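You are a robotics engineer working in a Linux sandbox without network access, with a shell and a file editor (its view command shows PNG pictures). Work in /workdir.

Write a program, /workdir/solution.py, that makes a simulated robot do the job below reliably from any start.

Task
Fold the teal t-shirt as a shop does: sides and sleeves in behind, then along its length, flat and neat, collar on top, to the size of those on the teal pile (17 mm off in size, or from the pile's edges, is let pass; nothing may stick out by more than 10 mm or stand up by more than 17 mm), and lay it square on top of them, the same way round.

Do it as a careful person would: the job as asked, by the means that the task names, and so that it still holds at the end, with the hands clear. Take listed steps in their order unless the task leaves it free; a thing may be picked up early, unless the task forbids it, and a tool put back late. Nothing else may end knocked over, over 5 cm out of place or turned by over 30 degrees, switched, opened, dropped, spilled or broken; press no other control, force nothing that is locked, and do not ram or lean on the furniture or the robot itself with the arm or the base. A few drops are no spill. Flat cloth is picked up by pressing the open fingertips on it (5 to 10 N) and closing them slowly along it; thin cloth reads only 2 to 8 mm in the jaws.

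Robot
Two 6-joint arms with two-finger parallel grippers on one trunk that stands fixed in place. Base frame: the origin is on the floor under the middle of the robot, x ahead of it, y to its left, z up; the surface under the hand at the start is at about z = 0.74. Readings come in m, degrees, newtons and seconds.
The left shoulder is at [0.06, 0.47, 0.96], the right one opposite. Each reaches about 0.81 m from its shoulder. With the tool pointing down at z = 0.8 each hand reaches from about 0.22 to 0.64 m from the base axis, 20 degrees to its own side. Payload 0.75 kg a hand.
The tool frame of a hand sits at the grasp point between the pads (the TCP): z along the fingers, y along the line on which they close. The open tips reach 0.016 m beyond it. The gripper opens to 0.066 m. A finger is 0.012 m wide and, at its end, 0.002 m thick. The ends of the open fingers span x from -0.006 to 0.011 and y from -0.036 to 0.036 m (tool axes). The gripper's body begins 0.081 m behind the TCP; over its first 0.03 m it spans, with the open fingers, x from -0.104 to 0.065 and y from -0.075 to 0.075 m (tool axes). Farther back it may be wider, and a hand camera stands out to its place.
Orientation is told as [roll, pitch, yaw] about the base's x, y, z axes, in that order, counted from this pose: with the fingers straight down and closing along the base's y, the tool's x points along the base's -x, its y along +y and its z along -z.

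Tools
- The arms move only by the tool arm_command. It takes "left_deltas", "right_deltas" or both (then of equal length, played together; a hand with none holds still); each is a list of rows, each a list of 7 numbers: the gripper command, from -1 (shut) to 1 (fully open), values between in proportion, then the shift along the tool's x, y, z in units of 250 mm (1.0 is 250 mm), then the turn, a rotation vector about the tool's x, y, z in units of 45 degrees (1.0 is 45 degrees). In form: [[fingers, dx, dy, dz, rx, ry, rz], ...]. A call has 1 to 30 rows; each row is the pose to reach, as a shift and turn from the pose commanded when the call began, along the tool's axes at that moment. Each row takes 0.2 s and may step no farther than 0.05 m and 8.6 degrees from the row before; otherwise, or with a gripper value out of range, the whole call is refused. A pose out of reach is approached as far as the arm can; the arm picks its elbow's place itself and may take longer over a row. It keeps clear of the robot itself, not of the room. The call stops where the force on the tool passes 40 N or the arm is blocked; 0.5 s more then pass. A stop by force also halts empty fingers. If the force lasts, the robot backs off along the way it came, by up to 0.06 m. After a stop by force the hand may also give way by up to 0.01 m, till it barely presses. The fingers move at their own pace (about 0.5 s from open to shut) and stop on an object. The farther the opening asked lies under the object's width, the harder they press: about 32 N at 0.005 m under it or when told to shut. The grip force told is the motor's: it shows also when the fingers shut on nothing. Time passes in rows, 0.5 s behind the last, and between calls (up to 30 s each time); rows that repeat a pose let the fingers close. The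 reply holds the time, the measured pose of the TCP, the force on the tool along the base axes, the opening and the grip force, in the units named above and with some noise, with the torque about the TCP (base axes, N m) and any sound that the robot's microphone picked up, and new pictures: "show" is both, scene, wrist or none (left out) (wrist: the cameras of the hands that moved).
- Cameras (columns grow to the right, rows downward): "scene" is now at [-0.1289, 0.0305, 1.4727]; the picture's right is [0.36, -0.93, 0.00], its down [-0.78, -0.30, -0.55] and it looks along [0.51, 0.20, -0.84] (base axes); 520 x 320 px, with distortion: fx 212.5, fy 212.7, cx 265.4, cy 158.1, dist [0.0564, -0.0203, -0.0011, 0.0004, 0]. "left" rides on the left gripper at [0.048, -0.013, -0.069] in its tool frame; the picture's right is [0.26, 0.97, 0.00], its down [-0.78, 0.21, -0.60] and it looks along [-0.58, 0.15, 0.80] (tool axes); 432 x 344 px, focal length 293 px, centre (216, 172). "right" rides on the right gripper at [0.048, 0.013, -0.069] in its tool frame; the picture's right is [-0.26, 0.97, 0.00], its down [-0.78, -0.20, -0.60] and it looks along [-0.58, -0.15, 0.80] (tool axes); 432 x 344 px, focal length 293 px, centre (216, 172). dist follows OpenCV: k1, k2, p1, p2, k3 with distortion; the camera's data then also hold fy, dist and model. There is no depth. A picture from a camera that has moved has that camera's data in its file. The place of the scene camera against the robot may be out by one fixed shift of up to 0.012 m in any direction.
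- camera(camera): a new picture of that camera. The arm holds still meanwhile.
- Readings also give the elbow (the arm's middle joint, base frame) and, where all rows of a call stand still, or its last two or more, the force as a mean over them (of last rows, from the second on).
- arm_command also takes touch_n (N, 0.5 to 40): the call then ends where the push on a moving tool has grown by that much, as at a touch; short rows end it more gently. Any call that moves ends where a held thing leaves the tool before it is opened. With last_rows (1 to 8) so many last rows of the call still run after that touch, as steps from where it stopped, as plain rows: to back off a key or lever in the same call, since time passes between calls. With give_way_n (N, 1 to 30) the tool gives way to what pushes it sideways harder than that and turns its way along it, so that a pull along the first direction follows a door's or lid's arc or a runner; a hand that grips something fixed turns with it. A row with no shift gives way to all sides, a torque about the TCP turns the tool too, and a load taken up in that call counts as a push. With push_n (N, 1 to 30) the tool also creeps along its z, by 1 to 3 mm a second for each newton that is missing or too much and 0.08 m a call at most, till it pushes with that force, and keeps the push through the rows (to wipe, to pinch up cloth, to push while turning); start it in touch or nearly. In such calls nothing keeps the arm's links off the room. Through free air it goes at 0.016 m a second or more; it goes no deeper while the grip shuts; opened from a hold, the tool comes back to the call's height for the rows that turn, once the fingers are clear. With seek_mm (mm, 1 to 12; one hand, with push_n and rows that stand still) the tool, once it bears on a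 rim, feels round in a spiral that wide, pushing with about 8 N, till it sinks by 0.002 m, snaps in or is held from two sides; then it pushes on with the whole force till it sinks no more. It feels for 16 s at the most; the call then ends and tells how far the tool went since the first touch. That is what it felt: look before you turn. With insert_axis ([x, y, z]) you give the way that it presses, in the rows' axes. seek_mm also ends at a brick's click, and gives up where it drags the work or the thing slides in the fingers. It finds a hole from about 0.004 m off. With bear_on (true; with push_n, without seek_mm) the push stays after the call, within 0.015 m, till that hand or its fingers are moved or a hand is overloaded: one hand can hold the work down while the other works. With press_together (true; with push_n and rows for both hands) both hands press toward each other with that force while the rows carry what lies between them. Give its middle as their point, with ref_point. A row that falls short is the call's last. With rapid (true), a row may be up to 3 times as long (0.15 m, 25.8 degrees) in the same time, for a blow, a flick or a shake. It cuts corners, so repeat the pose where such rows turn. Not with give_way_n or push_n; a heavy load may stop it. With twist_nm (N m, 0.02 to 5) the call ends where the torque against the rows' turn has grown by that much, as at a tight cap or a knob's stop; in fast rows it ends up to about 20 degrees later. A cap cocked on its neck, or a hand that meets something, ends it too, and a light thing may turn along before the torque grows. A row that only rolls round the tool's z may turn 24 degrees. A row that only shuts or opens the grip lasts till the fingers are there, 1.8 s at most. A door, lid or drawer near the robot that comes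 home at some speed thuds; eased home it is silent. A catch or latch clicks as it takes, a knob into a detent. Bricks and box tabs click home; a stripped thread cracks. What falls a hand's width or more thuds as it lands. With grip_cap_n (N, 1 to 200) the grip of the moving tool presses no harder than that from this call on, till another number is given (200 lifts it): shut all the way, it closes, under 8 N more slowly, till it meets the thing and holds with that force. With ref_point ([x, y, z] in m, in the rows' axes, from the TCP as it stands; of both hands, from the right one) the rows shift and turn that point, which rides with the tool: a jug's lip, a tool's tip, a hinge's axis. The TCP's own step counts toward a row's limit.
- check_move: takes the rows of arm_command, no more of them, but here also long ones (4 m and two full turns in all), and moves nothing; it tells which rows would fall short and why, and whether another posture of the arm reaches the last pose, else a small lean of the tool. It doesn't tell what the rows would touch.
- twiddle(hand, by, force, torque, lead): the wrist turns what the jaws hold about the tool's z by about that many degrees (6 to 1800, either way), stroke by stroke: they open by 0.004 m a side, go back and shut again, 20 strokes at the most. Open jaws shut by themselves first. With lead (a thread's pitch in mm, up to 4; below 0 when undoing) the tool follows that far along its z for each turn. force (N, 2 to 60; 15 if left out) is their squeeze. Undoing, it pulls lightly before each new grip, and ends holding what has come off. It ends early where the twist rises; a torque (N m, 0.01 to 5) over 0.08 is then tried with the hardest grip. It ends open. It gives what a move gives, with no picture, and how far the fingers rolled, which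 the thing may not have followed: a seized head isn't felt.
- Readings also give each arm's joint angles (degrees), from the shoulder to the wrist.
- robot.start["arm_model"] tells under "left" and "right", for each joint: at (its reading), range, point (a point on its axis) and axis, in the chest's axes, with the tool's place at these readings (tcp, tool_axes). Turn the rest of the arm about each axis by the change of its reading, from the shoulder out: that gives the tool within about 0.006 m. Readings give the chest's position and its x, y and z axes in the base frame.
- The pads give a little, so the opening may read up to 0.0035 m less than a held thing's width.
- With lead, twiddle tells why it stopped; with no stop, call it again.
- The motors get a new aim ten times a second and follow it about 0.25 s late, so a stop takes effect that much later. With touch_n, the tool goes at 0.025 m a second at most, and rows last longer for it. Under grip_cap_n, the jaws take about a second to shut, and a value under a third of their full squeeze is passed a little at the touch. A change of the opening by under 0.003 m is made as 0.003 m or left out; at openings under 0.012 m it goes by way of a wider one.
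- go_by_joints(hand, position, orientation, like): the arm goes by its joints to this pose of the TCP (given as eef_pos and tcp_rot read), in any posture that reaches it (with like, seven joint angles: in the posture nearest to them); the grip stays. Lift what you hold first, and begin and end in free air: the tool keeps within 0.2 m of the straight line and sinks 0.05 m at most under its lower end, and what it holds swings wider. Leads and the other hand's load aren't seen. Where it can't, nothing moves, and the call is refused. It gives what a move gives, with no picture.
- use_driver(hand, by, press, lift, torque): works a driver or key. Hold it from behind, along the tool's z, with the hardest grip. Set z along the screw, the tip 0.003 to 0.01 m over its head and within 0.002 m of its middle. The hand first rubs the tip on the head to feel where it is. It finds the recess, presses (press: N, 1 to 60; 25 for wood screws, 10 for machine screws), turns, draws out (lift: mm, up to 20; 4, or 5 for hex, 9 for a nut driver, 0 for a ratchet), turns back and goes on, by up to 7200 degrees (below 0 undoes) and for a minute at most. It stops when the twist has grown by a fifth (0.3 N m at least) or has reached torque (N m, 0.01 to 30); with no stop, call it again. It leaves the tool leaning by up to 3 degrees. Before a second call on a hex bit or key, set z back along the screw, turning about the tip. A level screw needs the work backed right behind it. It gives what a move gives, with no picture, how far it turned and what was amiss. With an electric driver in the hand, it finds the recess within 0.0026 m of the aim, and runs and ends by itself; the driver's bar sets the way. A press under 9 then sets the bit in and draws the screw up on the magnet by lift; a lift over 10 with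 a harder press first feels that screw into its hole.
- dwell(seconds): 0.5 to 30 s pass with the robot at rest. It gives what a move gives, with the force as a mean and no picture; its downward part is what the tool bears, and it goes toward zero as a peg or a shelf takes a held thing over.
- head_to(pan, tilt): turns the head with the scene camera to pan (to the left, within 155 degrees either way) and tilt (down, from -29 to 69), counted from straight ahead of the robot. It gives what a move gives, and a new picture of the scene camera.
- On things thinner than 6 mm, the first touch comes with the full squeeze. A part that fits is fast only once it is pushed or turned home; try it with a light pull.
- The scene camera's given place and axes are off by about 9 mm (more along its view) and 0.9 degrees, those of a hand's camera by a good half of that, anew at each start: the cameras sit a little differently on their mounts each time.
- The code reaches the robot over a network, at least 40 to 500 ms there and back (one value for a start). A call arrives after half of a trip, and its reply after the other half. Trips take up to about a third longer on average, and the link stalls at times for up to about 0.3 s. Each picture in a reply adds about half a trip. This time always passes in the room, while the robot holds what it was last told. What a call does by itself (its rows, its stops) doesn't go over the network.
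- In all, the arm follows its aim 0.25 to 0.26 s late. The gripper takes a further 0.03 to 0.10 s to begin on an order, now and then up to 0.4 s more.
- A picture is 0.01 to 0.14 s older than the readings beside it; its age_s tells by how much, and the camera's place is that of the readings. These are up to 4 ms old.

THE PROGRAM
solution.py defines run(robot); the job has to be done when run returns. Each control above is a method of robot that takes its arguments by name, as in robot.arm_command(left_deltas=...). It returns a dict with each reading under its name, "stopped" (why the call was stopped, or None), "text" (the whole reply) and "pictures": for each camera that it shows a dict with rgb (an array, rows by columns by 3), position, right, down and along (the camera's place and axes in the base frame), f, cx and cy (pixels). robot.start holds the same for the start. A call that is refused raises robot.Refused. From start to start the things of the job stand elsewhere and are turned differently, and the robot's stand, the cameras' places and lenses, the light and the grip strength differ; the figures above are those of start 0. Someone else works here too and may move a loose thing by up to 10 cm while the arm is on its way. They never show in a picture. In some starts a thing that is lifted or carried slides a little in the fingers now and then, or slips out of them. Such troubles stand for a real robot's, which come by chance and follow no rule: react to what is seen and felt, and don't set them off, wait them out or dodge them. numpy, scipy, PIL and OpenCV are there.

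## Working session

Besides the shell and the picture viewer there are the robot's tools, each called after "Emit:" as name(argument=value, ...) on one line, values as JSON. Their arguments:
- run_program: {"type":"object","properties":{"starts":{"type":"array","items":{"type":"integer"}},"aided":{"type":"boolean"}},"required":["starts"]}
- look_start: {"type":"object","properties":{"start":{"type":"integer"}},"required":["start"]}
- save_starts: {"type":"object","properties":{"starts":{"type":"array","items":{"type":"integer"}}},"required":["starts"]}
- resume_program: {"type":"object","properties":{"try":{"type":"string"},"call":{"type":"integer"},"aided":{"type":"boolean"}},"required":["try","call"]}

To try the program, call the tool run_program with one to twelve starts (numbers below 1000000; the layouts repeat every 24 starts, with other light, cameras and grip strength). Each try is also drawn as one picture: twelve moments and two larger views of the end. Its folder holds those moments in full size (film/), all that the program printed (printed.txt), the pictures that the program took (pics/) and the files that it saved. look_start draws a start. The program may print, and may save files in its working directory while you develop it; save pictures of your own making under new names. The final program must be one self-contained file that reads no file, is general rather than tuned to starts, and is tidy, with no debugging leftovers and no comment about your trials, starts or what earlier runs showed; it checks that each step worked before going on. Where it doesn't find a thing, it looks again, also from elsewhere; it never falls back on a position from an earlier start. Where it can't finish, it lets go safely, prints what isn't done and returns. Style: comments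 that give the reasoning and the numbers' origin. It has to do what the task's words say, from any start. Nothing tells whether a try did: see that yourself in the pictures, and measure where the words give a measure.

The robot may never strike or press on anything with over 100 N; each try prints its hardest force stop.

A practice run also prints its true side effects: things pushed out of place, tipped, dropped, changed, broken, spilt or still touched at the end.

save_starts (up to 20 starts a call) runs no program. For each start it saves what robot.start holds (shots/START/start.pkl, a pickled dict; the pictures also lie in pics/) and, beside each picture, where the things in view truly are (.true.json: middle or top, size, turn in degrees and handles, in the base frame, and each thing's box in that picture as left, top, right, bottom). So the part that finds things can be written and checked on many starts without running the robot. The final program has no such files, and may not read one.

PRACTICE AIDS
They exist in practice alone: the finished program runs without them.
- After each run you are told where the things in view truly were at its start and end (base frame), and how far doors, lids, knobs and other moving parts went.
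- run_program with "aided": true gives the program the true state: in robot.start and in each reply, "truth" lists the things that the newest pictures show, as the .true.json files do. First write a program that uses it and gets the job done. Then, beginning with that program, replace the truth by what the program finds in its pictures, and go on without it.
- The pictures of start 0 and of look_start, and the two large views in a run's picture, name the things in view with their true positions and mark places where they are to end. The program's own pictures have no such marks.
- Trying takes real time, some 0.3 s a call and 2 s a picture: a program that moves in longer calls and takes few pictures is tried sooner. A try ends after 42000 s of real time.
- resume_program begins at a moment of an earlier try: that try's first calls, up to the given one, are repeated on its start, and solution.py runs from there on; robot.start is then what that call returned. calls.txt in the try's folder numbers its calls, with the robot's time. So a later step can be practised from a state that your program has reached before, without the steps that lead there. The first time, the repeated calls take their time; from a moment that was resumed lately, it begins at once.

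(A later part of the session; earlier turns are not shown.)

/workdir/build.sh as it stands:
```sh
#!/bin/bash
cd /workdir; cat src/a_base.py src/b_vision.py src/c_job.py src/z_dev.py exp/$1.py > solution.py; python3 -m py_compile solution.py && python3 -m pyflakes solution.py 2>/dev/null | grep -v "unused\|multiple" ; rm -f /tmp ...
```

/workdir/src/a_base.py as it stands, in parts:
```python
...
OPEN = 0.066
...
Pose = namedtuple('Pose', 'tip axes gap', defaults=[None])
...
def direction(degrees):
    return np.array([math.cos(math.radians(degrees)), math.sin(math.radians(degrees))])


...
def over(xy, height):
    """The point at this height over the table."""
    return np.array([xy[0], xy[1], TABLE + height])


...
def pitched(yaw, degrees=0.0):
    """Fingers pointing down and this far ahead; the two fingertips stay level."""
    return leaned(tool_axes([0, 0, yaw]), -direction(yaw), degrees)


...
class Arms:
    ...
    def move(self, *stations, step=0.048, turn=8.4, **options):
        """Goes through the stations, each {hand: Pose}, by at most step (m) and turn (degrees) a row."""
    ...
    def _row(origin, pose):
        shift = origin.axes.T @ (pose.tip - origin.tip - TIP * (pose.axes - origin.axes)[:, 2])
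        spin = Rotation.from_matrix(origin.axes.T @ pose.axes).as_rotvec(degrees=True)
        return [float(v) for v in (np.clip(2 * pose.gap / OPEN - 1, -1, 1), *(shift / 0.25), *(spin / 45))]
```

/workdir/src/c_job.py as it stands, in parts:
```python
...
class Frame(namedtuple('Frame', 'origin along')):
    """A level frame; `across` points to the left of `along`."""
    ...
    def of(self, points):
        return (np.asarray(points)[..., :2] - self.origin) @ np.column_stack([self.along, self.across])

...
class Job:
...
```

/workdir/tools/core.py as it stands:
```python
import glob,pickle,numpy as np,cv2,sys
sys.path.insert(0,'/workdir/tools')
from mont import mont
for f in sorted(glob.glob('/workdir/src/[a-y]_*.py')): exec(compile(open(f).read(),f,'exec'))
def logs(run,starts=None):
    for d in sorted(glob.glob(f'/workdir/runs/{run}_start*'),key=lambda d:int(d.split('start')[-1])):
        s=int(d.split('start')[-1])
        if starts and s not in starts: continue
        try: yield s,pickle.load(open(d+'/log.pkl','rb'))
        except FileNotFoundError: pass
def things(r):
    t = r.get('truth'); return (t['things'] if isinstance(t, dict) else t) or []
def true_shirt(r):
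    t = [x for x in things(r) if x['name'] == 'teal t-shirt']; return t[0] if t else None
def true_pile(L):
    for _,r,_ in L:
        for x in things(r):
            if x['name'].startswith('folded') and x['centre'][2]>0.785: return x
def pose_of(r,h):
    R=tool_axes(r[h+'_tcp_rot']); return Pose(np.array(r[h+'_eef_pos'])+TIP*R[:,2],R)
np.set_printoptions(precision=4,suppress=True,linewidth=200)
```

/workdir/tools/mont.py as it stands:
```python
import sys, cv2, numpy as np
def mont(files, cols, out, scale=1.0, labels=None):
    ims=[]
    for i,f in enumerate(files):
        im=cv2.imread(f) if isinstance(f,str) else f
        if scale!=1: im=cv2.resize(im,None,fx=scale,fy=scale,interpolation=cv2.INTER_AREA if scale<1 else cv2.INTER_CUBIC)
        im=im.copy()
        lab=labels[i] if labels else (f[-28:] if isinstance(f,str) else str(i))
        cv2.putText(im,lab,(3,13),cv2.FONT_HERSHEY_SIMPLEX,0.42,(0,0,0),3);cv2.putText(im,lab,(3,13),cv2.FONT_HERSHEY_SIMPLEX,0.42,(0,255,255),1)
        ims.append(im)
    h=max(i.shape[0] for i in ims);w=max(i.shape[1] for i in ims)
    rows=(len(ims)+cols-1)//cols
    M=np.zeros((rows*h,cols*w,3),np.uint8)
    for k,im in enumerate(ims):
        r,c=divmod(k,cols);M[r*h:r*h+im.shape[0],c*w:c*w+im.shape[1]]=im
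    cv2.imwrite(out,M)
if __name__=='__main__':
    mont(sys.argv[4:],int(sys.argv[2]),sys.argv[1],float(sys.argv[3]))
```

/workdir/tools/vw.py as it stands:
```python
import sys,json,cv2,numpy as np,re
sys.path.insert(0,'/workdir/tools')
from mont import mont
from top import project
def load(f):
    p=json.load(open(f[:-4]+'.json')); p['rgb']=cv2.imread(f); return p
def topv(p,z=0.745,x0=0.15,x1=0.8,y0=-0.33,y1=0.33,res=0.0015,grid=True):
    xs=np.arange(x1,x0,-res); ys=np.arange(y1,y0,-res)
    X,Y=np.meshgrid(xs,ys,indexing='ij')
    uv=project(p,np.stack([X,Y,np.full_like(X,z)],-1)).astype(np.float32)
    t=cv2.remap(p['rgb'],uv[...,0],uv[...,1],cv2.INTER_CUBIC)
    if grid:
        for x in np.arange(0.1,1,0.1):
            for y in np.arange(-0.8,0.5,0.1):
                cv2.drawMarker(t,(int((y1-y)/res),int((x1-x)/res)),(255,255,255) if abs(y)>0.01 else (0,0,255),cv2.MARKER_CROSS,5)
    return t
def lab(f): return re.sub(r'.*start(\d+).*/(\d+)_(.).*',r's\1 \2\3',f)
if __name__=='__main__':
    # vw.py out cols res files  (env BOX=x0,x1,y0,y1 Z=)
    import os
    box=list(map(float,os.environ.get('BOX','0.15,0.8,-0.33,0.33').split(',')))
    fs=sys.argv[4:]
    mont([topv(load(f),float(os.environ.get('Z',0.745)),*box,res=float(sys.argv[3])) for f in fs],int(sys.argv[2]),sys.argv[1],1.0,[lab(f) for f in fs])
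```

View /tmp/a.png

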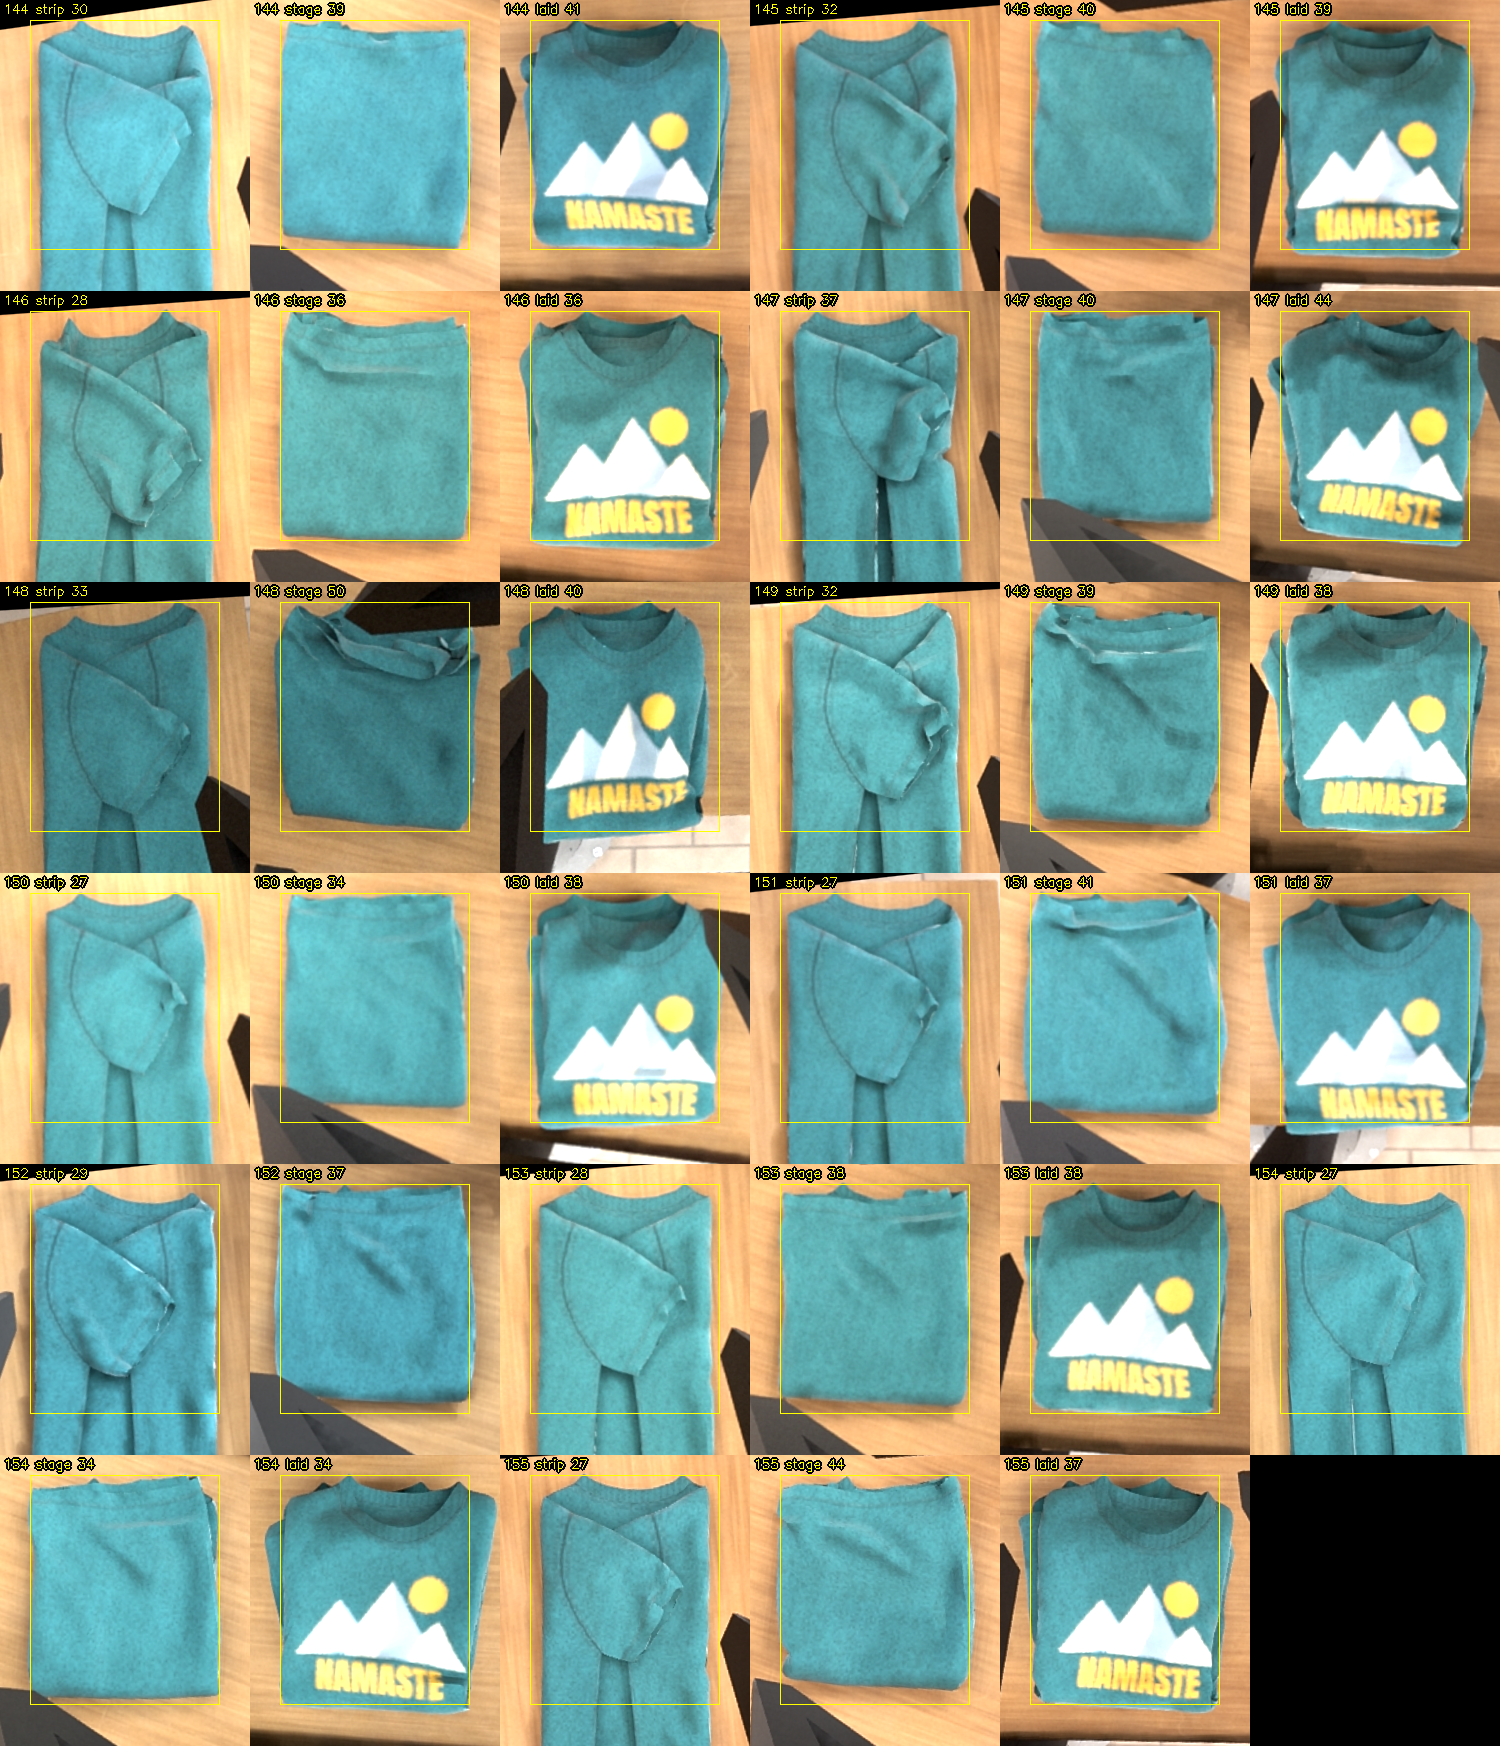

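```bash
cd /workdir && cat > tools/x2.py <<'E'
exec(open('tools/core.py').read())
import re
for run in sys.argv[1].split(','):
  for s,L in logs(run,list(map(int,sys.argv[2].split(','))) if len(sys.argv)>2 else None):
    print('==',run,s); lastp=None
    for i,(t,r,_) in enumerate(L):
        S={round(x['centre'][2],2):x for x in things(r) if x['name'].startswith('fold')}
        if not S: continue
        top=S.get(max(S)); f=Frame(np.array(top['centre'][:2]),direction(top['yaw']+90))
        p=(short:=None) or str((top['centre'][:2],top['yaw']+90))+' '+str({z:(np.round(1000*f.of(x['centre'])).astype(int).tolist(),x['yaw']-top['yaw']) for z,x in S.items() if x is not top})
        if p!=lastp and ('fetch' in t or 'make_room' in t or i<2): print(i,t[4:],p,r['right_contact_force'])
        lastp=p
E
python3 tools/x2.py 069 | cut -c1-190
```

```text
== 069 156
1 calibrate.stand_back both ([0.481, -0.469], -12.0) {0.77: ([5, -13], 1.0), 0.75: ([9, -5], -1.0)} [0.9, 0.5, 0.6]
57 fetch_pile.slide.press! right ([0.377, -0.196], -12.0) {0.77: ([32, -46], 2.0)} [-1.2, -5.9, 9.5]
58 fetch_pile.slide.press.stand_back right ([0.374, -0.195], -11.0) {0.77: ([32, -47], 1.0)} [-0.2, 0.2, -0.9]
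59 fetch_pile.slide.press both ([0.375, -0.197], -11.0) {0.77: ([31, -45], 1.0)} [0.1, -1.4, 2.9]
60 fetch_pile.slide.press! both ([0.383, -0.198], -5.0) {0.77: ([24, -45], -3.0)} [-3.9, -1.9, 7.2]
61 fetch_pile.slide.press.stand_back both ([0.384, -0.198], -5.0) {0.77: ([23, -45], -3.0)} [0.0, -0.4, -0.8]
== 069 157
1 calibrate.stand_back both ([0.417, -0.444], -26.0) {0.77: ([1, -4], 1.0), 0.75: ([5, 3], -2.0)} [1.9, 0.1, 1.4]
57 fetch_pile.slide.press! right ([0.372, -0.193], -26.0) {0.77: ([0, -5], 1.0), 0.75: ([5, 1], -1.0)} [-1.5, -6.2, 8.7]
58 fetch_pile.slide.press.stand_back right ([0.37, -0.193], -25.0) {0.77: ([1, -5], 1.0)} [-0.7, -0.3, -0.8]
59 fetch_pile.slide.press both ([0.371, -0.196], -26.0) {0.77: ([-1, -3], 1.0), 0.75: ([4, 4], -1.0)} [0.6, -1.5, 1.8]
60 fetch_pile.slide.press! both ([0.379, -0.184], 1.0) {0.77: ([5, -3], 2.0), 0.75: ([8, 2], -1.0)} [-2.9, 2.3, 5.5]
61 fetch_pile.slide.press.stand_back both ([0.378, -0.181], 2.0) {} [0.5, 0.9, -0.2]
== 069 158
1 calibrate.stand_back both ([0.475, -0.495], -30.0) {0.77: ([0, -4], 1.0), 0.75: ([5, 1], -1.0)} [1.2, -0.1, 0.1]
72 fetch_pile.slide.press! right ([0.373, -0.195], -29.0) {0.77: ([0, -4], 1.0), 0.75: ([5, 1], -1.0)} [-1.3, -5.3, 8.9]
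73 fetch_pile.slide.press.stand_back right ([0.372, -0.195], -29.0) {0.77: ([0, -4], 1.0)} [0.2, -0.1, -1.7]
74 fetch_pile.slide.press both ([0.373, -0.197], -29.0) {0.77: ([0, -4], 1.0), 0.75: ([5, 2], -1.0)} [0.9, 0.6, 0.2]
75 fetch_pile.slide.press! both ([0.376, -0.184], 1.0) {0.77: ([6, -5], 1.0), 0.75: ([9, -1], -2.0)} [-5.8, 0.7, 6.7]
76 fetch_pile.slide.press.stand_back both ([0.375, -0.183], 1.0) {} [0.9, 1.1, -0.9]
== 069 159
56 fetch_pile.slide.press right ([0.579, -0.627], -22.0) {0.77: ([2, -7], 1.0), 0.75: ([6, 0], -2.0)} [1.1, -0.2, 0.2]
57 fetch_pile.slide.press! right ([0.381, -0.202], -23.0) {0.77: ([2, -7], 1.0), 0.75: ([6, 1], -1.0)} [-1.3, -6.5, 9.0]
58 fetch_pile.slide.press.stand_back right ([0.379, -0.202], -23.0) {0.77: ([3, -6], 1.0)} [-0.2, -0.2, -0.8]
59 fetch_pile.slide.press both ([0.38, -0.204], -23.0) {0.77: ([2, -7], 1.0), 0.75: ([6, 1], -1.0)} [-0.4, 0.0, -0.3]
60 fetch_pile.slide.press! both ([0.381, -0.189], 0.0) {0.77: ([7, -6], 1.0), 0.75: ([10, -2], -2.0)} [-4.7, 1.5, 4.8]
61 fetch_pile.slide.press.stand_back both ([0.381, -0.189], 0.0) {0.77: ([7, -6], 1.0)} [0.3, 1.3, -2.0]
== 069 160
1 calibrate.stand_back both ([0.46, -0.545], -32.0) {0.77: ([0, -5], 1.0), 0.75: ([5, 1], -2.0)} [-0.3, 0.2, -0.4]
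57 fetch_pile.slide.press! right ([0.374, -0.194], -31.0) {0.77: ([0, -6], 1.0), 0.75: ([6, 0], -2.0)} [-1.4, -5.9, 11.0]
58 fetch_pile.slide.press.stand_back right ([0.371, -0.194], -31.0) {0.77: ([0, -4], 1.0)} [0.6, -0.1, -0.7]
59 fetch_pile.slide.press both ([0.373, -0.197], -32.0) {0.77: ([-3, -3], 2.0), 0.75: ([3, 2], -1.0)} [0.4, 0.3, 1.5]
60 fetch_pile.slide.press! both ([0.386, -0.186], 0.0) {0.77: ([4, -4], 1.0), 0.75: ([8, 0], -2.0)} [-3.2, 1.7, 5.4]
61 fetch_pile.slide.press.stand_back both ([0.385, -0.184], 1.0) {} [-0.7, 0.6, -1.7]
== 069 161
1 calibrate.stand_back both ([0.503, -0.567], 6.0) {0.77: ([7, -3], 1.0)} [1.2, 0.3, 0.8]
== 069 162
0 t ([0.42, -0.523], 0.0) {0.77: ([5, -7], 1.0), 0.75: ([9, -2], -2.0)} [1.4, -0.6, -1.3]
57 fetch_pile.slide.press! right ([0.37, -0.191], 1.0) {0.77: ([6, -5], 1.0), 0.75: ([9, -1], -2.0)} [-0.7, -5.1, 9.4]
58 fetch_pile.slide.press.stand_back right ([0.369, -0.19], 1.0) {0.77: ([7, -6], 1.0)} [0.3, 0.2, -1.4]
== 069 163
0 t ([0.428, -0.391], 17.0) {0.77: ([4, -7], 1.0), 0.75: ([11, 2], -1.0)} [-0.1, 0.1, 0.1]
57 fetch_pile.slide.press! right ([0.378, -0.196], 18.0) {0.77: ([4, -8], 1.0), 0.75: ([10, 0], -1.0)} [-0.5, -5.0, 10.7]
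58 fetch_pile.slide.press.stand_back right ([0.376, -0.196], 18.0) {0.77: ([5, -8], 1.0)} [-0.5, 0.3, -0.7]
59 fetch_pile.slide.press both ([0.376, -0.196], 18.0) {0.77: ([5, -8], 1.0), 0.75: ([10, 0], -1.0)} [1.1, 0.6, 1.2]
60 fetch_pile.slide.press! both ([0.371, -0.195], 6.0) {0.77: ([7, -2], 2.0), 0.75: ([12, 3], -1.0)} [3.8, -3.3, 8.3]
61 fetch_pile.slide.press.stand_back both ([0.369, -0.19], 2.0) {0.77: ([7, -4], 1.0)} [0.7, 0.5, -0.1]
== 069 168
0 t ([0.45, -0.392], -4.0) {0.77: ([4, -9], 1.0), 0.75: ([8, -4], -1.0)} [0.4, -0.3, 1.2]
62 fetch_pile.slide.press! right ([0.378, -0.198], -3.0) {0.77: ([4, -9], 1.0), 0.75: ([9, -5], -1.0)} [-1.7, -5.7, 8.4]
63 fetch_pile.slide.press.stand_back right ([0.377, -0.198], -3.0) {0.77: ([5, -9], 1.0)} [-0.5, 0.1, -1.2]
== 069 169
0 t ([0.501, -0.489], -1.0) {0.77: ([5, -7], 1.0), 0.75: ([9, -3], -2.0)} [0.0, -0.1, 0.1]
== 069 170
0 t ([0.357, -0.592], -27.0) {0.77: ([1, -4], 1.0), 0.75: ([6, 2], -2.0)} [-0.7, 0.6, -0.4]
67 fetch_pile.slide.press! right ([0.372, -0.188], -26.0) {0.77: ([0, -5], 1.0), 0.75: ([6, 2], -2.0)} [-2.3, -6.1, 9.7]
68 fetch_pile.slide.press.stand_back right ([0.37, -0.188], -26.0) {0.77: ([1, -5], 1.0)} [-1.1, 0.8, -2.5]
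69 fetch_pile.slide.press both ([0.371, -0.19], -27.0) {0.77: ([0, -4], 2.0), 0.75: ([4, 2], -1.0)} [0.7, -0.7, 1.1]
70 fetch_pile.slide.press! both ([0.38, -0.183], 3.0) {0.77: ([6, -4], 1.0), 0.75: ([12, -1], -2.0)} [-4.4, 2.4, 4.7]
71 fetch_pile.slide.press.stand_back both ([0.378, -0.181], 4.0) {} [-1.7, 0.5, -1.3]
== 069 171
0 t ([0.444, -0.523], 16.0) {0.77: ([5, -5], 1.0), 0.75: ([11, 2], -1.0)} [0.2, 0.5, 0.2]
57 fetch_pile.slide.press! right ([0.374, -0.195], 17.0) {0.77: ([4, -7], 1.0), 0.75: ([11, 1], -2.0)} [-1.3, -6.4, 11.0]
58 fetch_pile.slide.press.stand_back right ([0.374, -0.195], 17.0) {0.77: ([4, -7], 1.0)} [-0.1, -0.7, -0.5]
59 fetch_pile.slide.press both ([0.374, -0.195], 17.0) {0.77: ([5, -7], 1.0), 0.75: ([11, 1], -2.0)} [-0.1, 0.4, 2.0]
60 fetch_pile.slide.press! both ([0.375, -0.197], 8.0) {0.77: ([7, -1], 2.0), 0.75: ([13, 4], -1.0)} [1.1, -3.7, 8.5]
61 fetch_pile.slide.press.stand_back both ([0.374, -0.197], 7.0) {0.77: ([8, -2], 2.0)} [-0.2, 1.2, -0.9]
62 fetch_pile.slide.press both ([0.374, -0.197], 7.0) {0.77: ([8, -2], 2.0), 0.75: ([14, 4], 0.0)} [0.6, 0.4, 0.6]
63 fetch_pile.slide.press! both ([0.375, -0.199], 6.0) {0.77: ([7, -1], 3.0), 0.75: ([13, 6], 0.0)} [5.1, -1.5, 4.3]
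64 fetch_pile.slide.press.stand_back both ([0.375, -0.199], 6.0) {0.77: ([7, -1], 2.0)} [0.6, 0.5, -2.0]
```

```bash
cd /workdir && python3 tools/x2.py 064,065 | grep -E "==|press! right|calib|^0" | cut -c1-190; grep -n -A3 -E "^\[(5[4-8])\]" runs/069_start156/log.txt | cut -c1-200; python3 tools/pics.py /tmp/a.png 4 1.0 069 's:stage:-1,s:fetch:0,r:fetch:0,s:fetch:1' 156
```

```text
== 064 120
0 t ([0.45, -0.392], -4.0) {0.77: ([4, -9], 1.0), 0.75: ([8, -4], -1.0)} [-0.6, -0.2, 0.0]
57 fetch_pile.slide.press! right ([0.377, -0.197], -3.0) {0.77: ([4, -9], 1.0), 0.75: ([9, -5], -1.0)} [-1.1, -5.3, 9.4]
== 064 121
1 calibrate.stand_back both ([0.501, -0.489], -1.0) {0.77: ([5, -7], 1.0), 0.75: ([9, -3], -2.0)} [2.0, 0.0, 1.2]
72 fetch_pile.slide.press! right ([0.379, -0.193], -1.0) {0.77: ([5, -7], 1.0), 0.75: ([9, -3], -1.0)} [-0.8, -3.9, 9.3]
== 064 123
1 calibrate.stand_back both ([0.443, -0.523], 16.0) {0.77: ([5, -7], 1.0), 0.75: ([11, 2], -1.0)} [0.4, -0.5, 0.1]
83 fetch_pile.slide.press! right ([0.376, -0.196], 17.0) {0.77: ([4, -7], 1.0), 0.75: ([11, 2], -2.0)} [-2.3, -6.2, 11.8]
== 064 125
0 t ([0.392, -0.641], 13.0) {0.77: ([5, -4], 2.0), 0.75: ([11, 4], -1.0)} [-0.3, 0.0, 0.2]
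57 fetch_pile.slide.press! right ([0.377, -0.192], 14.0) {0.77: ([5, -4], 1.0), 0.75: ([11, 4], -1.0)} [-1.1, -6.2, 9.5]
== 064 128
0 t ([0.325, -0.515], 20.0) {0.77: ([3, -9], 1.0), 0.75: ([10, -1], -2.0)} [0.2, -0.7, -0.1]
== 064 131
0 t ([0.354, -0.384], 8.0) {0.77: ([6, -2], 1.0), 0.75: ([12, 3], -1.0)} [-1.0, 0.6, 0.0]
67 fetch_pile.slide.press! right ([0.38, -0.198], 8.0) {0.77: ([6, -2], 1.0), 0.75: ([12, 3], -1.0)} [-1.2, -6.5, 10.4]
== 064 134
0 t ([0.475, -0.495], -30.0) {0.77: ([0, -4], 1.0), 0.75: ([5, 1], -1.0)} [0.3, 0.1, -0.1]
75 fetch_pile.slide.press! right ([0.373, -0.197], -29.0) {0.77: ([0, -4], 1.0), 0.75: ([6, 2], -2.0)} [-0.7, -5.1, 9.9]
== 064 135
62 fetch_pile.slide.press! right ([0.388, -0.204], -23.0) {0.77: ([2, -7], 1.0), 0.75: ([6, 1], -2.0)} [-2.1, -5.8, 10.1]
== 064 136
1 calibrate.stand_back both ([0.461, -0.545], -32.0) {0.77: ([0, -5], 1.0), 0.75: ([4, 0], -2.0)} [0.4, 0.7, 1.4]
57 fetch_pile.slide.press! right ([0.375, -0.196], -31.0) {0.77: ([-1, -5], 1.0), 0.75: ([6, 0], -2.0)} [-2.1, -6.2, 10.0]
== 064 137
1 calibrate.stand_back both ([0.503, -0.567], 6.0) {0.77: ([6, -3], 1.0)} [1.3, 0.6, 1.5]
== 064 138
1 calibrate.stand_back both ([0.42, -0.523], 0.0) {0.77: ([5, -7], 1.0), 0.75: ([9, -2], -2.0)} [-0.2, 1.1, 0.9]
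62 fetch_pile.slide.press! right ([0.374, -0.193], 0.0) {0.77: ([6, -6], 2.0), 0.75: ([9, -2], -1.0)} [-0.6, -5.9, 9.0]
== 064 139
0 t ([0.428, -0.39], 17.0) {0.77: ([5, -7], 1.0), 0.75: ([11, 1], -1.0)} [0.7, -0.5, -0.3]
62 fetch_pile.slide.press! right ([0.379, -0.193], 18.0) {0.77: ([4, -7], 1.0), 0.75: ([11, 1], -2.0)} [-1.0, -5.3, 9.6]
== 065 144
0 t ([0.45, -0.392], -4.0) {0.77: ([4, -9], 1.0), 0.75: ([8, -4], -1.0)} [-0.2, -0.1, 0.2]
57 fetch_pile.slide.press! right ([0.376, -0.198], -4.0) {0.77: ([4, -9], 1.0), 0.75: ([9, -5], -1.0)} [-1.6, -6.1, 8.8]
== 065 145
1 calibrate.stand_back both ([0.501, -0.489], -1.0) {0.77: ([5, -7], 1.0), 0.75: ([9, -3], -2.0)} [1.6, 1.0, 0.4]
78 fetch_pile.slide.press! right ([0.374, -0.196], -1.0) {0.77: ([4, -7], 1.0), 0.75: ([9, -3], -1.0)} [-0.4, -5.2, 8.5]
== 065 146
0 t ([0.357, -0.592], -27.0) {0.77: ([1, -4], 1.0), 0.75: ([6, 2], -2.0)} [-0.7, 0.1, 0.0]
57 fetch_pile.slide.press! right ([0.373, -0.189], -27.0) {0.77: ([0, -4], 1.0), 0.75: ([5, 0], -1.0)} [-1.0, -6.4, 9.8]
== 065 147
1 calibrate.stand_back both ([0.443, -0.523], 16.0) {0.77: ([5, -7], 1.0), 0.75: ([11, 2], -1.0)} [0.2, 0.1, -1.0]
88 fetch_pile.slide.press! right ([0.376, -0.194], 17.0) {0.77: ([4, -7], 1.0), 0.75: ([11, 1], -2.0)} [-1.0, -4.8, 9.3]
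== 065 148
0 t ([0.541, -0.53], 12.0) {0.77: ([6, -2], 1.0), 0.75: ([11, 4], -1.0)} [0.1, -0.2, -0.1]
1 calibrate.stand_back both ([0.541, -0.53], 12.0) {0.77: ([6, -2], 1.0)} [0.6, 0.7, 1.3]
57 fetch_pile.slide.press! right ([0.371, -0.198], 13.0) {0.77: ([5, -3], 1.0), 0.75: ([11, 4], -1.0)} [-0.3, -4.5, 9.2]
== 065 149
1 calibrate.stand_back both ([0.392, -0.641], 13.0) {0.77: ([5, -3], 2.0), 0.75: ([12, 4], -1.0)} [-0.2, 0.1, 1.9]
57 fetch_pile.slide.press! right ([0.369, -0.187], 15.0) {0.77: ([5, -4], 1.0), 0.75: ([11, 3], -2.0)} [-2.0, -6.7, 8.8]
== 065 150
0 t ([0.473, -0.405], 33.0) {0.77: ([1, -10], 1.0), 0.75: ([6, -4], -2.0)} [-0.3, -0.1, -0.8]
67 fetch_pile.slide.press! right ([0.379, -0.196], 33.0) {0.77: ([1, -10], 1.0), 0.75: ([6, -4], -1.0)} [-0.8, -6.3, 9.6]
== 065 151
1 calibrate.stand_back both ([0.427, -0.647], -22.0) {0.77: ([2, -8], 2.0)} [1.5, -0.4, 1.1]
57 fetch_pile.slide.press! right ([0.377, -0.201], -21.0) {0.77: ([2, -8], 1.0), 0.75: ([6, 0], -2.0)} [-1.9, -5.9, 8.6]
== 065 152
1 calibrate.stand_back both ([0.325, -0.515], 20.0) {0.77: ([3, -9], 1.0), 0.75: ([10, -1], -2.0)} [1.0, -0.4, -0.6]
78 fetch_pile.slide.press! right ([0.381, -0.212], 20.0) {0.77: ([3, -9], 1.0), 0.75: ([9, -1], -1.0)} [-0.6, -5.6, 8.8]
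== 065 153
0 t ([0.545, -0.595], -29.0) {0.77: ([-1, -4], 1.0), 0.75: ([5, 2], -1.0)} [0.6, -0.5, 0.5]
57 fetch_pile.slide.press! right ([0.376, -0.197], -28.0) {0.77: ([0, -4], 1.0), 0.75: ([5, 1], -2.0)} [-1.7, -6.1, 10.9]
== 065 154
0 t ([0.401, -0.423], -29.0) {0.77: ([-1, -4], 1.0), 0.75: ([5, 2], -2.0)} [-0.7, 0.4, 0.2]
57 fetch_pile.slide.press! right ([0.379, -0.201], -28.0) {0.77: ([0, -4], 1.0), 0.75: ([5, 1], -1.0)} [-0.5, -6.0, 9.1]
== 065 155
0 t ([0.354, -0.384], 8.0) {0.77: ([6, -2], 1.0), 0.75: ([12, 3], -2.0)} [0.0, 0.4, 0.0]
72 fetch_pile.slide.press! right ([0.379, -0.199], 9.0) {0.77: ([6, -3], 1.0), 0.75: ([12, 3], -1.0)} [-1.8, -5.2, 10.7]
230:[54] job.look_down right t=165.2 real=1804  
231-     right tip [0.3598, 0.1119, 1.0327] [10.8, 34.9, -85.6] err [-5, 1, -3] F [-2.5, -2.9, -1.7] gap 0.066  
232-     shirt [[0.28, 0.156, 0.742], [0.279, 0.107, 0.743], [0.411, 0.147, 0.748], [0.356, 0.021, 0.753]] [0.293, 0.119, 0.741] 0.775
233:[55] job.stand_back both t=169.1 real=1807  
234-     left tip [0.3015, 0.444, 1.113] [0.9, -21.3, -20.7] err [2, -6, -7] F [0.6, -0.2, -0.6] gap 0.066  
235-     right tip [0.302, -0.4512, 1.1143] [1.1, -25.3, 19.8] err [2, -1, -6] F [0.4, 0.3, 0.7] gap 0.066  
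236-     shirt [[0.28, 0.156, 0.742], [0.279, 0.107, 0.743], [0.411, 0.147, 0.748], [0.356, 0.021, 0.753]] [0.293, 0.119, 0.741] 0.775
--
238:[56] job.fetch_pile.slide.press right t=171.6 real=1808  
239-     right tip [0.4835, -0.4649, 0.8128] [1.1, 0.2, -11.3] err [4, 1, -1] F [0.6, -0.8, 0.1] gap 0.0  
240-     shirt [[0.28, 0.156, 0.742], [0.279, 0.107, 0.743], [0.411, 0.147, 0.748], [0.356, 0.021, 0.753]] [0.293, 0.119, 0.741] 0.775
241:[57] job.fetch_pile.slide.press! right t=177.3 real=1821  
242-     right tip [0.3817, -0.1929, 0.7955] [0.6, -0.3, -11.9] err [7, -8, -18] F [-1.2, -5.9, 9.5] gap 0.0  
243-     shirt [[0.28, 0.156, 0.742], [0.279, 0.107, 0.743], [0.411, 0.147, 0.748], [0.356, 0.021, 0.753]] [0.293, 0.119, 0.741] 0.775
244:[58] job.fetch_pile.slide.press.stand_back right t=180.6 real=1826  
245-     right tip [0.297, -0.441, 1.1058] [1.0, -24.0, 20.2] err [-3, 9, -14] F [-0.2, 0.2, -0.9] gap 0.0657  
246-     shirt [[0.28, 0.156, 0.742], [0.279, 0.107, 0.743], [0.411, 0.147, 0.748], [0.356, 0.021, 0.753]] [0.293, 0.119, 0.741] 0.775
247-  > folded -> F(0.373,-0.193,-10.3)
```

View /tmp/a.png

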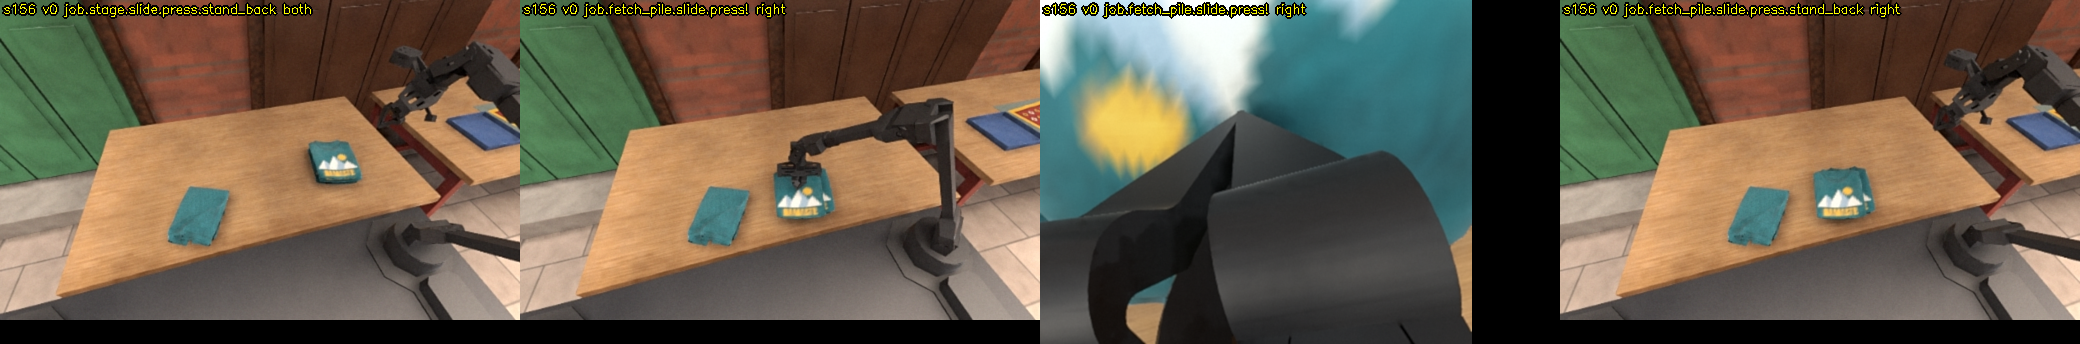

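```bash
cd /workdir && grep -v shirt runs/069_start157/log.txt | tail -16 | cut -c1-330; grep -v shirt runs/069_start158/log.txt | grep -A8 "SHOVE \[-90.0, 0.14" | cut -c1-330; grep -l check_move exp/*.py | tail -3
```

```text
[100] job.return_pile.press right t=300.6 real=2543  
     right tip [0.3938, -0.0406, 0.7607] [7.2, -18.2, -89.8] err [8, 0, 3] F [0.2, 0.7, 0.7] gap 0.0659  
[101] job.return_pile.press! right t=306.2 real=2582  
     right tip [0.4346, -0.2404, 0.7423] [-0.1, -26.3, -112.6] err [7, 1, -16] F [1.9, 2.9, 1.7] gap 0.0659  
[102] job.return_pile.press.stand_back right t=311.2 real=2587  
     right tip [0.3107, -0.3912, 1.0864] [2.3, -25.5, 1.5] err [-4, -4, 2] F [0.6, -0.2, 0.5] gap 0.0659  
[103] job.return_pile.press.stand_back right t=312.2 real=2588  
     right tip [0.2926, -0.4543, 1.1176] [1.1, -25.2, 18.5] err [-7, -4, -2] F [0.1, -0.6, -0.7] gap 0.0659  
  > folded -> F(0.380,-0.333,-19.0)
SHOVE [-90.0, 0.14, 10.0, -185.7143] F(0.380,-0.181,2.6) F(0.379,-0.323,-23.4) F(0.370,-0.319,-22.1)
[104] job.return_pile.press right t=315.1 real=2590  ["right hand out of reach, approached as far as the arm can: row 11 (row 11: the arm would meet the robot's body; short by 0.004 m and 0.0 degrees)"]
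     right tip [0.2466, -0.2099, 0.7721] [1.2, -18.8, -22.9] err [5, 2, 14] F [1.1, 1.0, 0.1] gap 0.0659  
[105] job.return_pile.press! right t=315.9 real=2592  ["right hand out of reach, approached as far as the arm can: row 1 (row 1: the arm would meet the robot's body; short by 0.0 m and 0.0 degrees)"]
     right tip [0.2467, -0.21, 0.7708] [1.1, -18.8, -22.7] err [-136, 63, 13] F [0.3, -0.5, 1.1] gap 0.0659  
[106] job.return_pile.press.stand_back right t=320.1 real=2609  
     right tip [0.2962, -0.4521, 1.1111] [0.6, -24.3, 19.3] err [-4, -2, -9] F [-1.0, 1.5, -1.4] gap 0.0659  
SHOVE [-90.0, 0.14, 10.0, -185.7143] F(0.392,-0.244,14.1) F(0.419,-0.383,-11.9) F(0.407,-0.381,-11.3)
[121] job.return_pile.press right t=351.3 real=2907  
     right tip [0.2688, -0.2984, 0.7674] [1.1, -19.0, -12.7] err [8, 0, 9] F [-0.4, 0.4, -0.3] gap 0.066  
[122] job.return_pile.press! right t=356.5 real=2937  
     right tip [0.4067, -0.3323, 0.765] [0.5, -18.3, -25.1] err [-1, -2, 7] F [-3.3, -0.2, 1.6] gap 0.066  
[123] job.return_pile.press.stand_back right t=359.9 real=2949  
     right tip [0.2987, -0.4508, 1.1098] [0.5, -25.0, 19.6] err [-1, -1, -10] F [-0.7, 1.1, -0.7] gap 0.066  
  > folded -> F(0.515,-0.422,-16.2)
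SHOVE [0.0, 0.0922, -10.0, -141.0046] F(0.407,-0.381,-11.3) F(0.490,-0.425,-24.3) F(0.504,-0.417,-19.0)
exp/m1.py
```

```bash
cd /workdir && cat exp/m1.py | head -30; cat > exp/q1.py <<'E'
P={}
def job(robot):
    j=Job(robot); a=j.arms; out=[]
    for yaw,pitch in [(y,18) for y in (-40,-20,0,20,40)]+[(y,26) for y in (-130,-110,-90,-70,-50,50,70,90,110,130)]:
        st={'right':Pose(over((0.45,-0.35),0.2),pitched(yaw,10),OPEN)}
        a.move(st,st); o=a.aim['right']; line=[]
        for y in np.arange(-0.05,-0.86,-0.1):
            xs=np.arange(0.40,0.19,-0.01)
            rows=[a._row(o,Pose(over((x,y),-0.005),pitched(yaw,pitch),OPEN)) for x in xs]
            r=robot.check_move(right_deltas=rows); line.append(r['text'][:600]); out.append((yaw,pitch,y,r['text']))
    pickle.dump(out,open('map.pkl','wb'))
E
./build.sh q1
```

```text
import re
def job(robot):
    j,s,t=resumed(robot,'04[4-9]'); j.stand_back(); a=j.arms
    a.move({'left':Pose(np.array([0.45,0.2,0.9]),pitched(10,0),OPEN),'right':Pose(np.array([0.3,-0.05,0.9]),pitched(10,20),OPEN)})
    for ry,rp in ((10,10),(10,20),(10,30),(30,20),(45,20)):
      for ly,lp in ((10,-10),(10,0),(10,10),(-10,0),(-25,10)):
            line=[]
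            for sp in (0.11,0.125,0.14,0.155,0.17):
                R=Pose(np.array([0.31,0.05,0.76]),pitched(ry,rp),0.0); Lf=Pose(R.tip+sp*np.append(direction(10),0),pitched(ly,lp),0.0)
                r=robot.r.check_move(right_deltas=[a._row(a.aim['right'],R)],left_deltas=[a._row(a.aim['left'],Lf)]); tx=r['text']
                line.append('ok' if 'short' not in tx else re.findall(r'row 1: ([^;]*);',tx)[0][-12:]+max(re.findall(r'short by ([0-9.]+)',tx)))
            say(ry,rp,ly,lp,line)
    say(tx)
```

Emit:
run_program(starts=[156], aided=true)

```text
start 156: the program crashed; ended at 3 s after 2 calls; force stops 0; side effects: none; picture: runs/070_start156/film.png
truly, at the start (base frame, m): teal t-shirt middle [0.519, 0.007, 0.768], its own corners (two of the hem, then the upper outer ends) [[0.463, 0.041, 0.742], [0.469, -0.051, 0.742], [0.491, -0.085, 0.741], [0.497, 0.098, 0.741]], the middle of its top edge [0.611, -0.037, 0.742], 20% lying open
truly, at the end (base frame, m): teal t-shirt middle [0.519, 0.007, 0.768], its own corners (two of the hem, then the upper outer ends) [[0.463, 0.041, 0.742], [0.469, -0.051, 0.742], [0.491, -0.085, 0.741], [0.497, 0.098, 0.741]], the middle of its top edge [0.611, -0.037, 0.742], 20% lying open; folded teal t-shirt middle [0.481, -0.469, 0.792], turned -102.0 degrees; folded teal t-shirt middle [0.483, -0.483, 0.771], turned -101.0 degrees; folded teal t-shirt middle [0.489, -0.476, 0.75], turned -103.0 degrees
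Traceback (most recent call last):
  File "solution.py", line 1146, in run
    try: job(t)
         ~~~^^^
  File "solution.py", line 1158, in job
    r=robot.check_move(right_deltas=rows); line.append(r['text'][:600]); out.append((yaw,pitch,y,r['text']))
  File "solution.py", line 1099, in call
    R = tool_axes(r[h + '_tcp_rot']); tip = np.array(r[h + '_eef_pos']) + TIP * R[:, 2]
                  ~^^^^^^^^^^^^^^^^
KeyError: 'right_tcp_rot'
```

```bash
cd /workdir && sed -i 's/r=robot.check_move/r=robot.r.check_move/' exp/q1.py && ./build.sh q1
```

```text
(no output)
```

Emit:
run_program(starts=[156], aided=true)

```text
start 156: the program ran to its end; ended at 63 s after 151 calls; force stops 0; side effects: none; picture: runs/071_start156/film.png
truly, at the start (base frame, m): teal t-shirt middle [0.519, 0.007, 0.768], its own corners (two of the hem, then the upper outer ends) [[0.463, 0.041, 0.742], [0.469, -0.051, 0.742], [0.491, -0.085, 0.741], [0.497, 0.098, 0.741]], the middle of its top edge [0.611, -0.037, 0.742], 20% lying open
truly, at the end (base frame, m): teal t-shirt middle [0.519, 0.007, 0.768], its own corners (two of the hem, then the upper outer ends) [[0.463, 0.041, 0.742], [0.469, -0.051, 0.742], [0.491, -0.085, 0.741], [0.497, 0.098, 0.741]], the middle of its top edge [0.611, -0.037, 0.742], 20% lying open; folded teal t-shirt middle [0.481, -0.469, 0.792], turned -102.0 degrees; folded teal t-shirt middle [0.483, -0.483, 0.771], turned -101.0 degrees; folded teal t-shirt middle [0.489, -0.476, 0.75], turned -103.0 degrees
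```

```bash
cd /workdir && cat > tools/x3.py <<'E'
exec(open('tools/core.py').read())
import re
M=pickle.load(open('runs/071_start156/map.pkl','rb'))
print(M[3][3][:900])
xs=np.arange(0.40,0.19,-0.01)
cur=None
for yaw,pitch,y,t in M:
    bad={}
    for m in re.finditer(r'rows? ([\d, to\-]+): ([^;]*);',t): 
        for n in re.findall(r'\d+',m.group(1)): bad[int(n)]=m.group(2)
    body=[k for k,v in bad.items() if 'body' in v]
    if cur!=yaw: print(); print(yaw,pitch,end=': '); cur=yaw
    if body:
        x=xs[min(body)-1]; ax=pitched(yaw,pitch); w=over((x,y),-0.005)-0.216*ax[:,2]
        print(f'y{y:.2f} x{x:.2f} w({w[0]:.2f},{w[1]:.2f}) |',end=' ')
    else: print(f'y{y:.2f} -{"*" if bad else ""} |',end=' ')
E
python3 tools/x3.py
```

```text
right hand would fall short: row 16, 17, 18, 19, 20, 21 (row 16: the arm would meet the robot's body; short by 0.011 m and 0.0 degrees; no clear posture reaches the last pose from here)

-40 18: y-0.05 x0.25 w(0.20,-0.01) | y-0.15 x0.25 w(0.20,-0.11) | y-0.25 x0.25 w(0.20,-0.21) | y-0.35 x0.25 w(0.20,-0.31) | y-0.45 x0.25 w(0.20,-0.41) | y-0.55 x0.25 w(0.20,-0.51) | y-0.65 -* | y-0.75 - | y-0.85 - | 
-20 18: y-0.05 x0.25 w(0.19,-0.03) | y-0.15 x0.25 w(0.19,-0.13) | y-0.25 x0.25 w(0.19,-0.23) | y-0.35 x0.25 w(0.19,-0.33) | y-0.45 x0.25 w(0.19,-0.43) | y-0.55 -* | y-0.65 x0.25 w(0.19,-0.63) | y-0.75 - | y-0.85 - | 
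0 18: y-0.05 x0.26 w(0.19,-0.05) | y-0.15 x0.26 w(0.19,-0.15) | y-0.25 x0.26 w(0.19,-0.25) | y-0.35 x0.26 w(0.19,-0.35) | y-0.45 -* | y-0.55 x0.26 w(0.19,-0.55) | y-0.65 x0.23 w(0.16,-0.65) | y-0.75 - | y-0.85 - | 
20 18: y-0.05 x0.26 w(0.20,-0.07) | y-0.15 x0.26 w(0.20,-0.17) | y-0.25 x0.26 w(0.20,-0.27) | y-0.35 x0.26 w(0.20,-0.37) | y-0.45 x0.26 w(0.20,-0.47) | y-0.55 x0.26 w(0.20,-0.57) | y-0.65 x0.24 w(0.18,-0.67) | y-0.75 - | y-0.85 - | 
40 18: y-0.05 x0.25 w(0.20,-0.09) | y-0.15 x0.25 w(0.20,-0.19) | y-0.25 x0.25 w(0.20,-0.29) | y-0.35 x0.25 w(0.20,-0.39) | y-0.45 x0.25 w(0.20,-0.49) | y-0.55 x0.25 w(0.20,-0.59) | y-0.65 x0.23 w(0.18,-0.69) | y-0.75 - | y-0.85 - | 
-130 26: y-0.05 -* | y-0.15 -* | y-0.25 -* | y-0.35 x0.21 w(0.27,-0.28) | y-0.45 x0.21 w(0.27,-0.38) | y-0.55 x0.21 w(0.27,-0.48) | y-0.65 x0.21 w(0.27,-0.58) | y-0.75 - | y-0.85 - | 
-110 26: y-0.05 -* | y-0.15 x0.23 w(0.26,-0.06) | y-0.25 x0.23 w(0.26,-0.16) | y-0.35 x0.23 w(0.26,-0.26) | y-0.45 x0.23 w(0.26,-0.36) | y-0.55 x0.23 w(0.26,-0.46) | y-0.65 x0.23 w(0.26,-0.56) | y-0.75 - | y-0.85 - | 
-90 26: y-0.05 -* | y-0.15 x0.24 w(0.24,-0.06) | y-0.25 x0.24 w(0.24,-0.16) | y-0.35 x0.24 w(0.24,-0.26) | y-0.45 x0.24 w(0.24,-0.36) | y-0.55 x0.24 w(0.24,-0.46) | y-0.65 x0.24 w(0.24,-0.56) | y-0.75 - | y-0.85 - | 
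-70 26: y-0.05 x0.26 w(0.23,0.04) | y-0.15 x0.26 w(0.23,-0.06) | y-0.25 x0.26 w(0.23,-0.16) | y-0.35 x0.26 w(0.23,-0.26) | y-0.45 x0.26 w(0.23,-0.36) | y-0.55 x0.26 w(0.23,-0.46) | y-0.65 x0.25 w(0.22,-0.56) | y-0.75 - | y-0.85 -* | 
-50 26: y-0.05 x0.26 w(0.20,0.02) | y-0.15 x0.27 w(0.21,-0.08) | y-0.25 x0.27 w(0.21,-0.18) | y-0.35 x0.27 w(0.21,-0.28) | y-0.45 x0.27 w(0.21,-0.38) | y-0.55 -* | y-0.65 -* | y-0.75 -* | y-0.85 - | 
50 26: y-0.05 x0.26 w(0.20,-0.12) | y-0.15 x0.27 w(0.21,-0.22) | y-0.25 x0.27 w(0.21,-0.32) | y-0.35 x0.27 w(0.21,-0.42) | y-0.45 x0.27 w(0.21,-0.52) | y-0.55 x0.27 w(0.21,-0.62) | y-0.65 - | y-0.75 - | y-0.85 - | 
70 26: y-0.05 x0.26 w(0.23,-0.14) | y-0.15 x0.26 w(0.23,-0.24) | y-0.25 x0.26 w(0.23,-0.34) | y-0.35 x0.26 w(0.23,-0.44) | y-0.45 x0.26 w(0.23,-0.54) | y-0.55 x0.26 w(0.23,-0.64) | y-0.65 - | y-0.75 - | y-0.85 - | 
90 26: y-0.05 x0.24 w(0.24,-0.14) | y-0.15 x0.24 w(0.24,-0.24) | y-0.25 x0.24 w(0.24,-0.34) | y-0.35 x0.24 w(0.24,-0.44) | y-0.45 x0.24 w(0.24,-0.54) | y-0.55 x0.24 w(0.24,-0.64) | y-0.65 - | y-0.75 - | y-0.85 - | 
110 26: y-0.05 x0.23 w(0.26,-0.14) | y-0.15 x0.23 w(0.26,-0.24) | y-0.25 x0.23 w(0.26,-0.34) | y-0.35 x0.23 w(0.26,-0.44) | y-0.45 x0.23 w(0.26,-0.54) | y-0.55 x0.23 w(0.26,-0.64) | y-0.65 - | y-0.75 -* | y-0.85 -* | 
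130 26: y-0.05 x0.21 w(0.27,-0.12) | y-0.15 x0.21 w(0.27,-0.22) | y-0.25 x0.21 w(0.27,-0.32) | y-0.35 x0.21 w(0.27,-0.42) | y-0.45 x0.21 w(0.27,-0.52) | y-0.55 x0.21 w(0.27,-0.62) | y-0.65 -* | y-0.75 -* | y-0.85 -* | 
```

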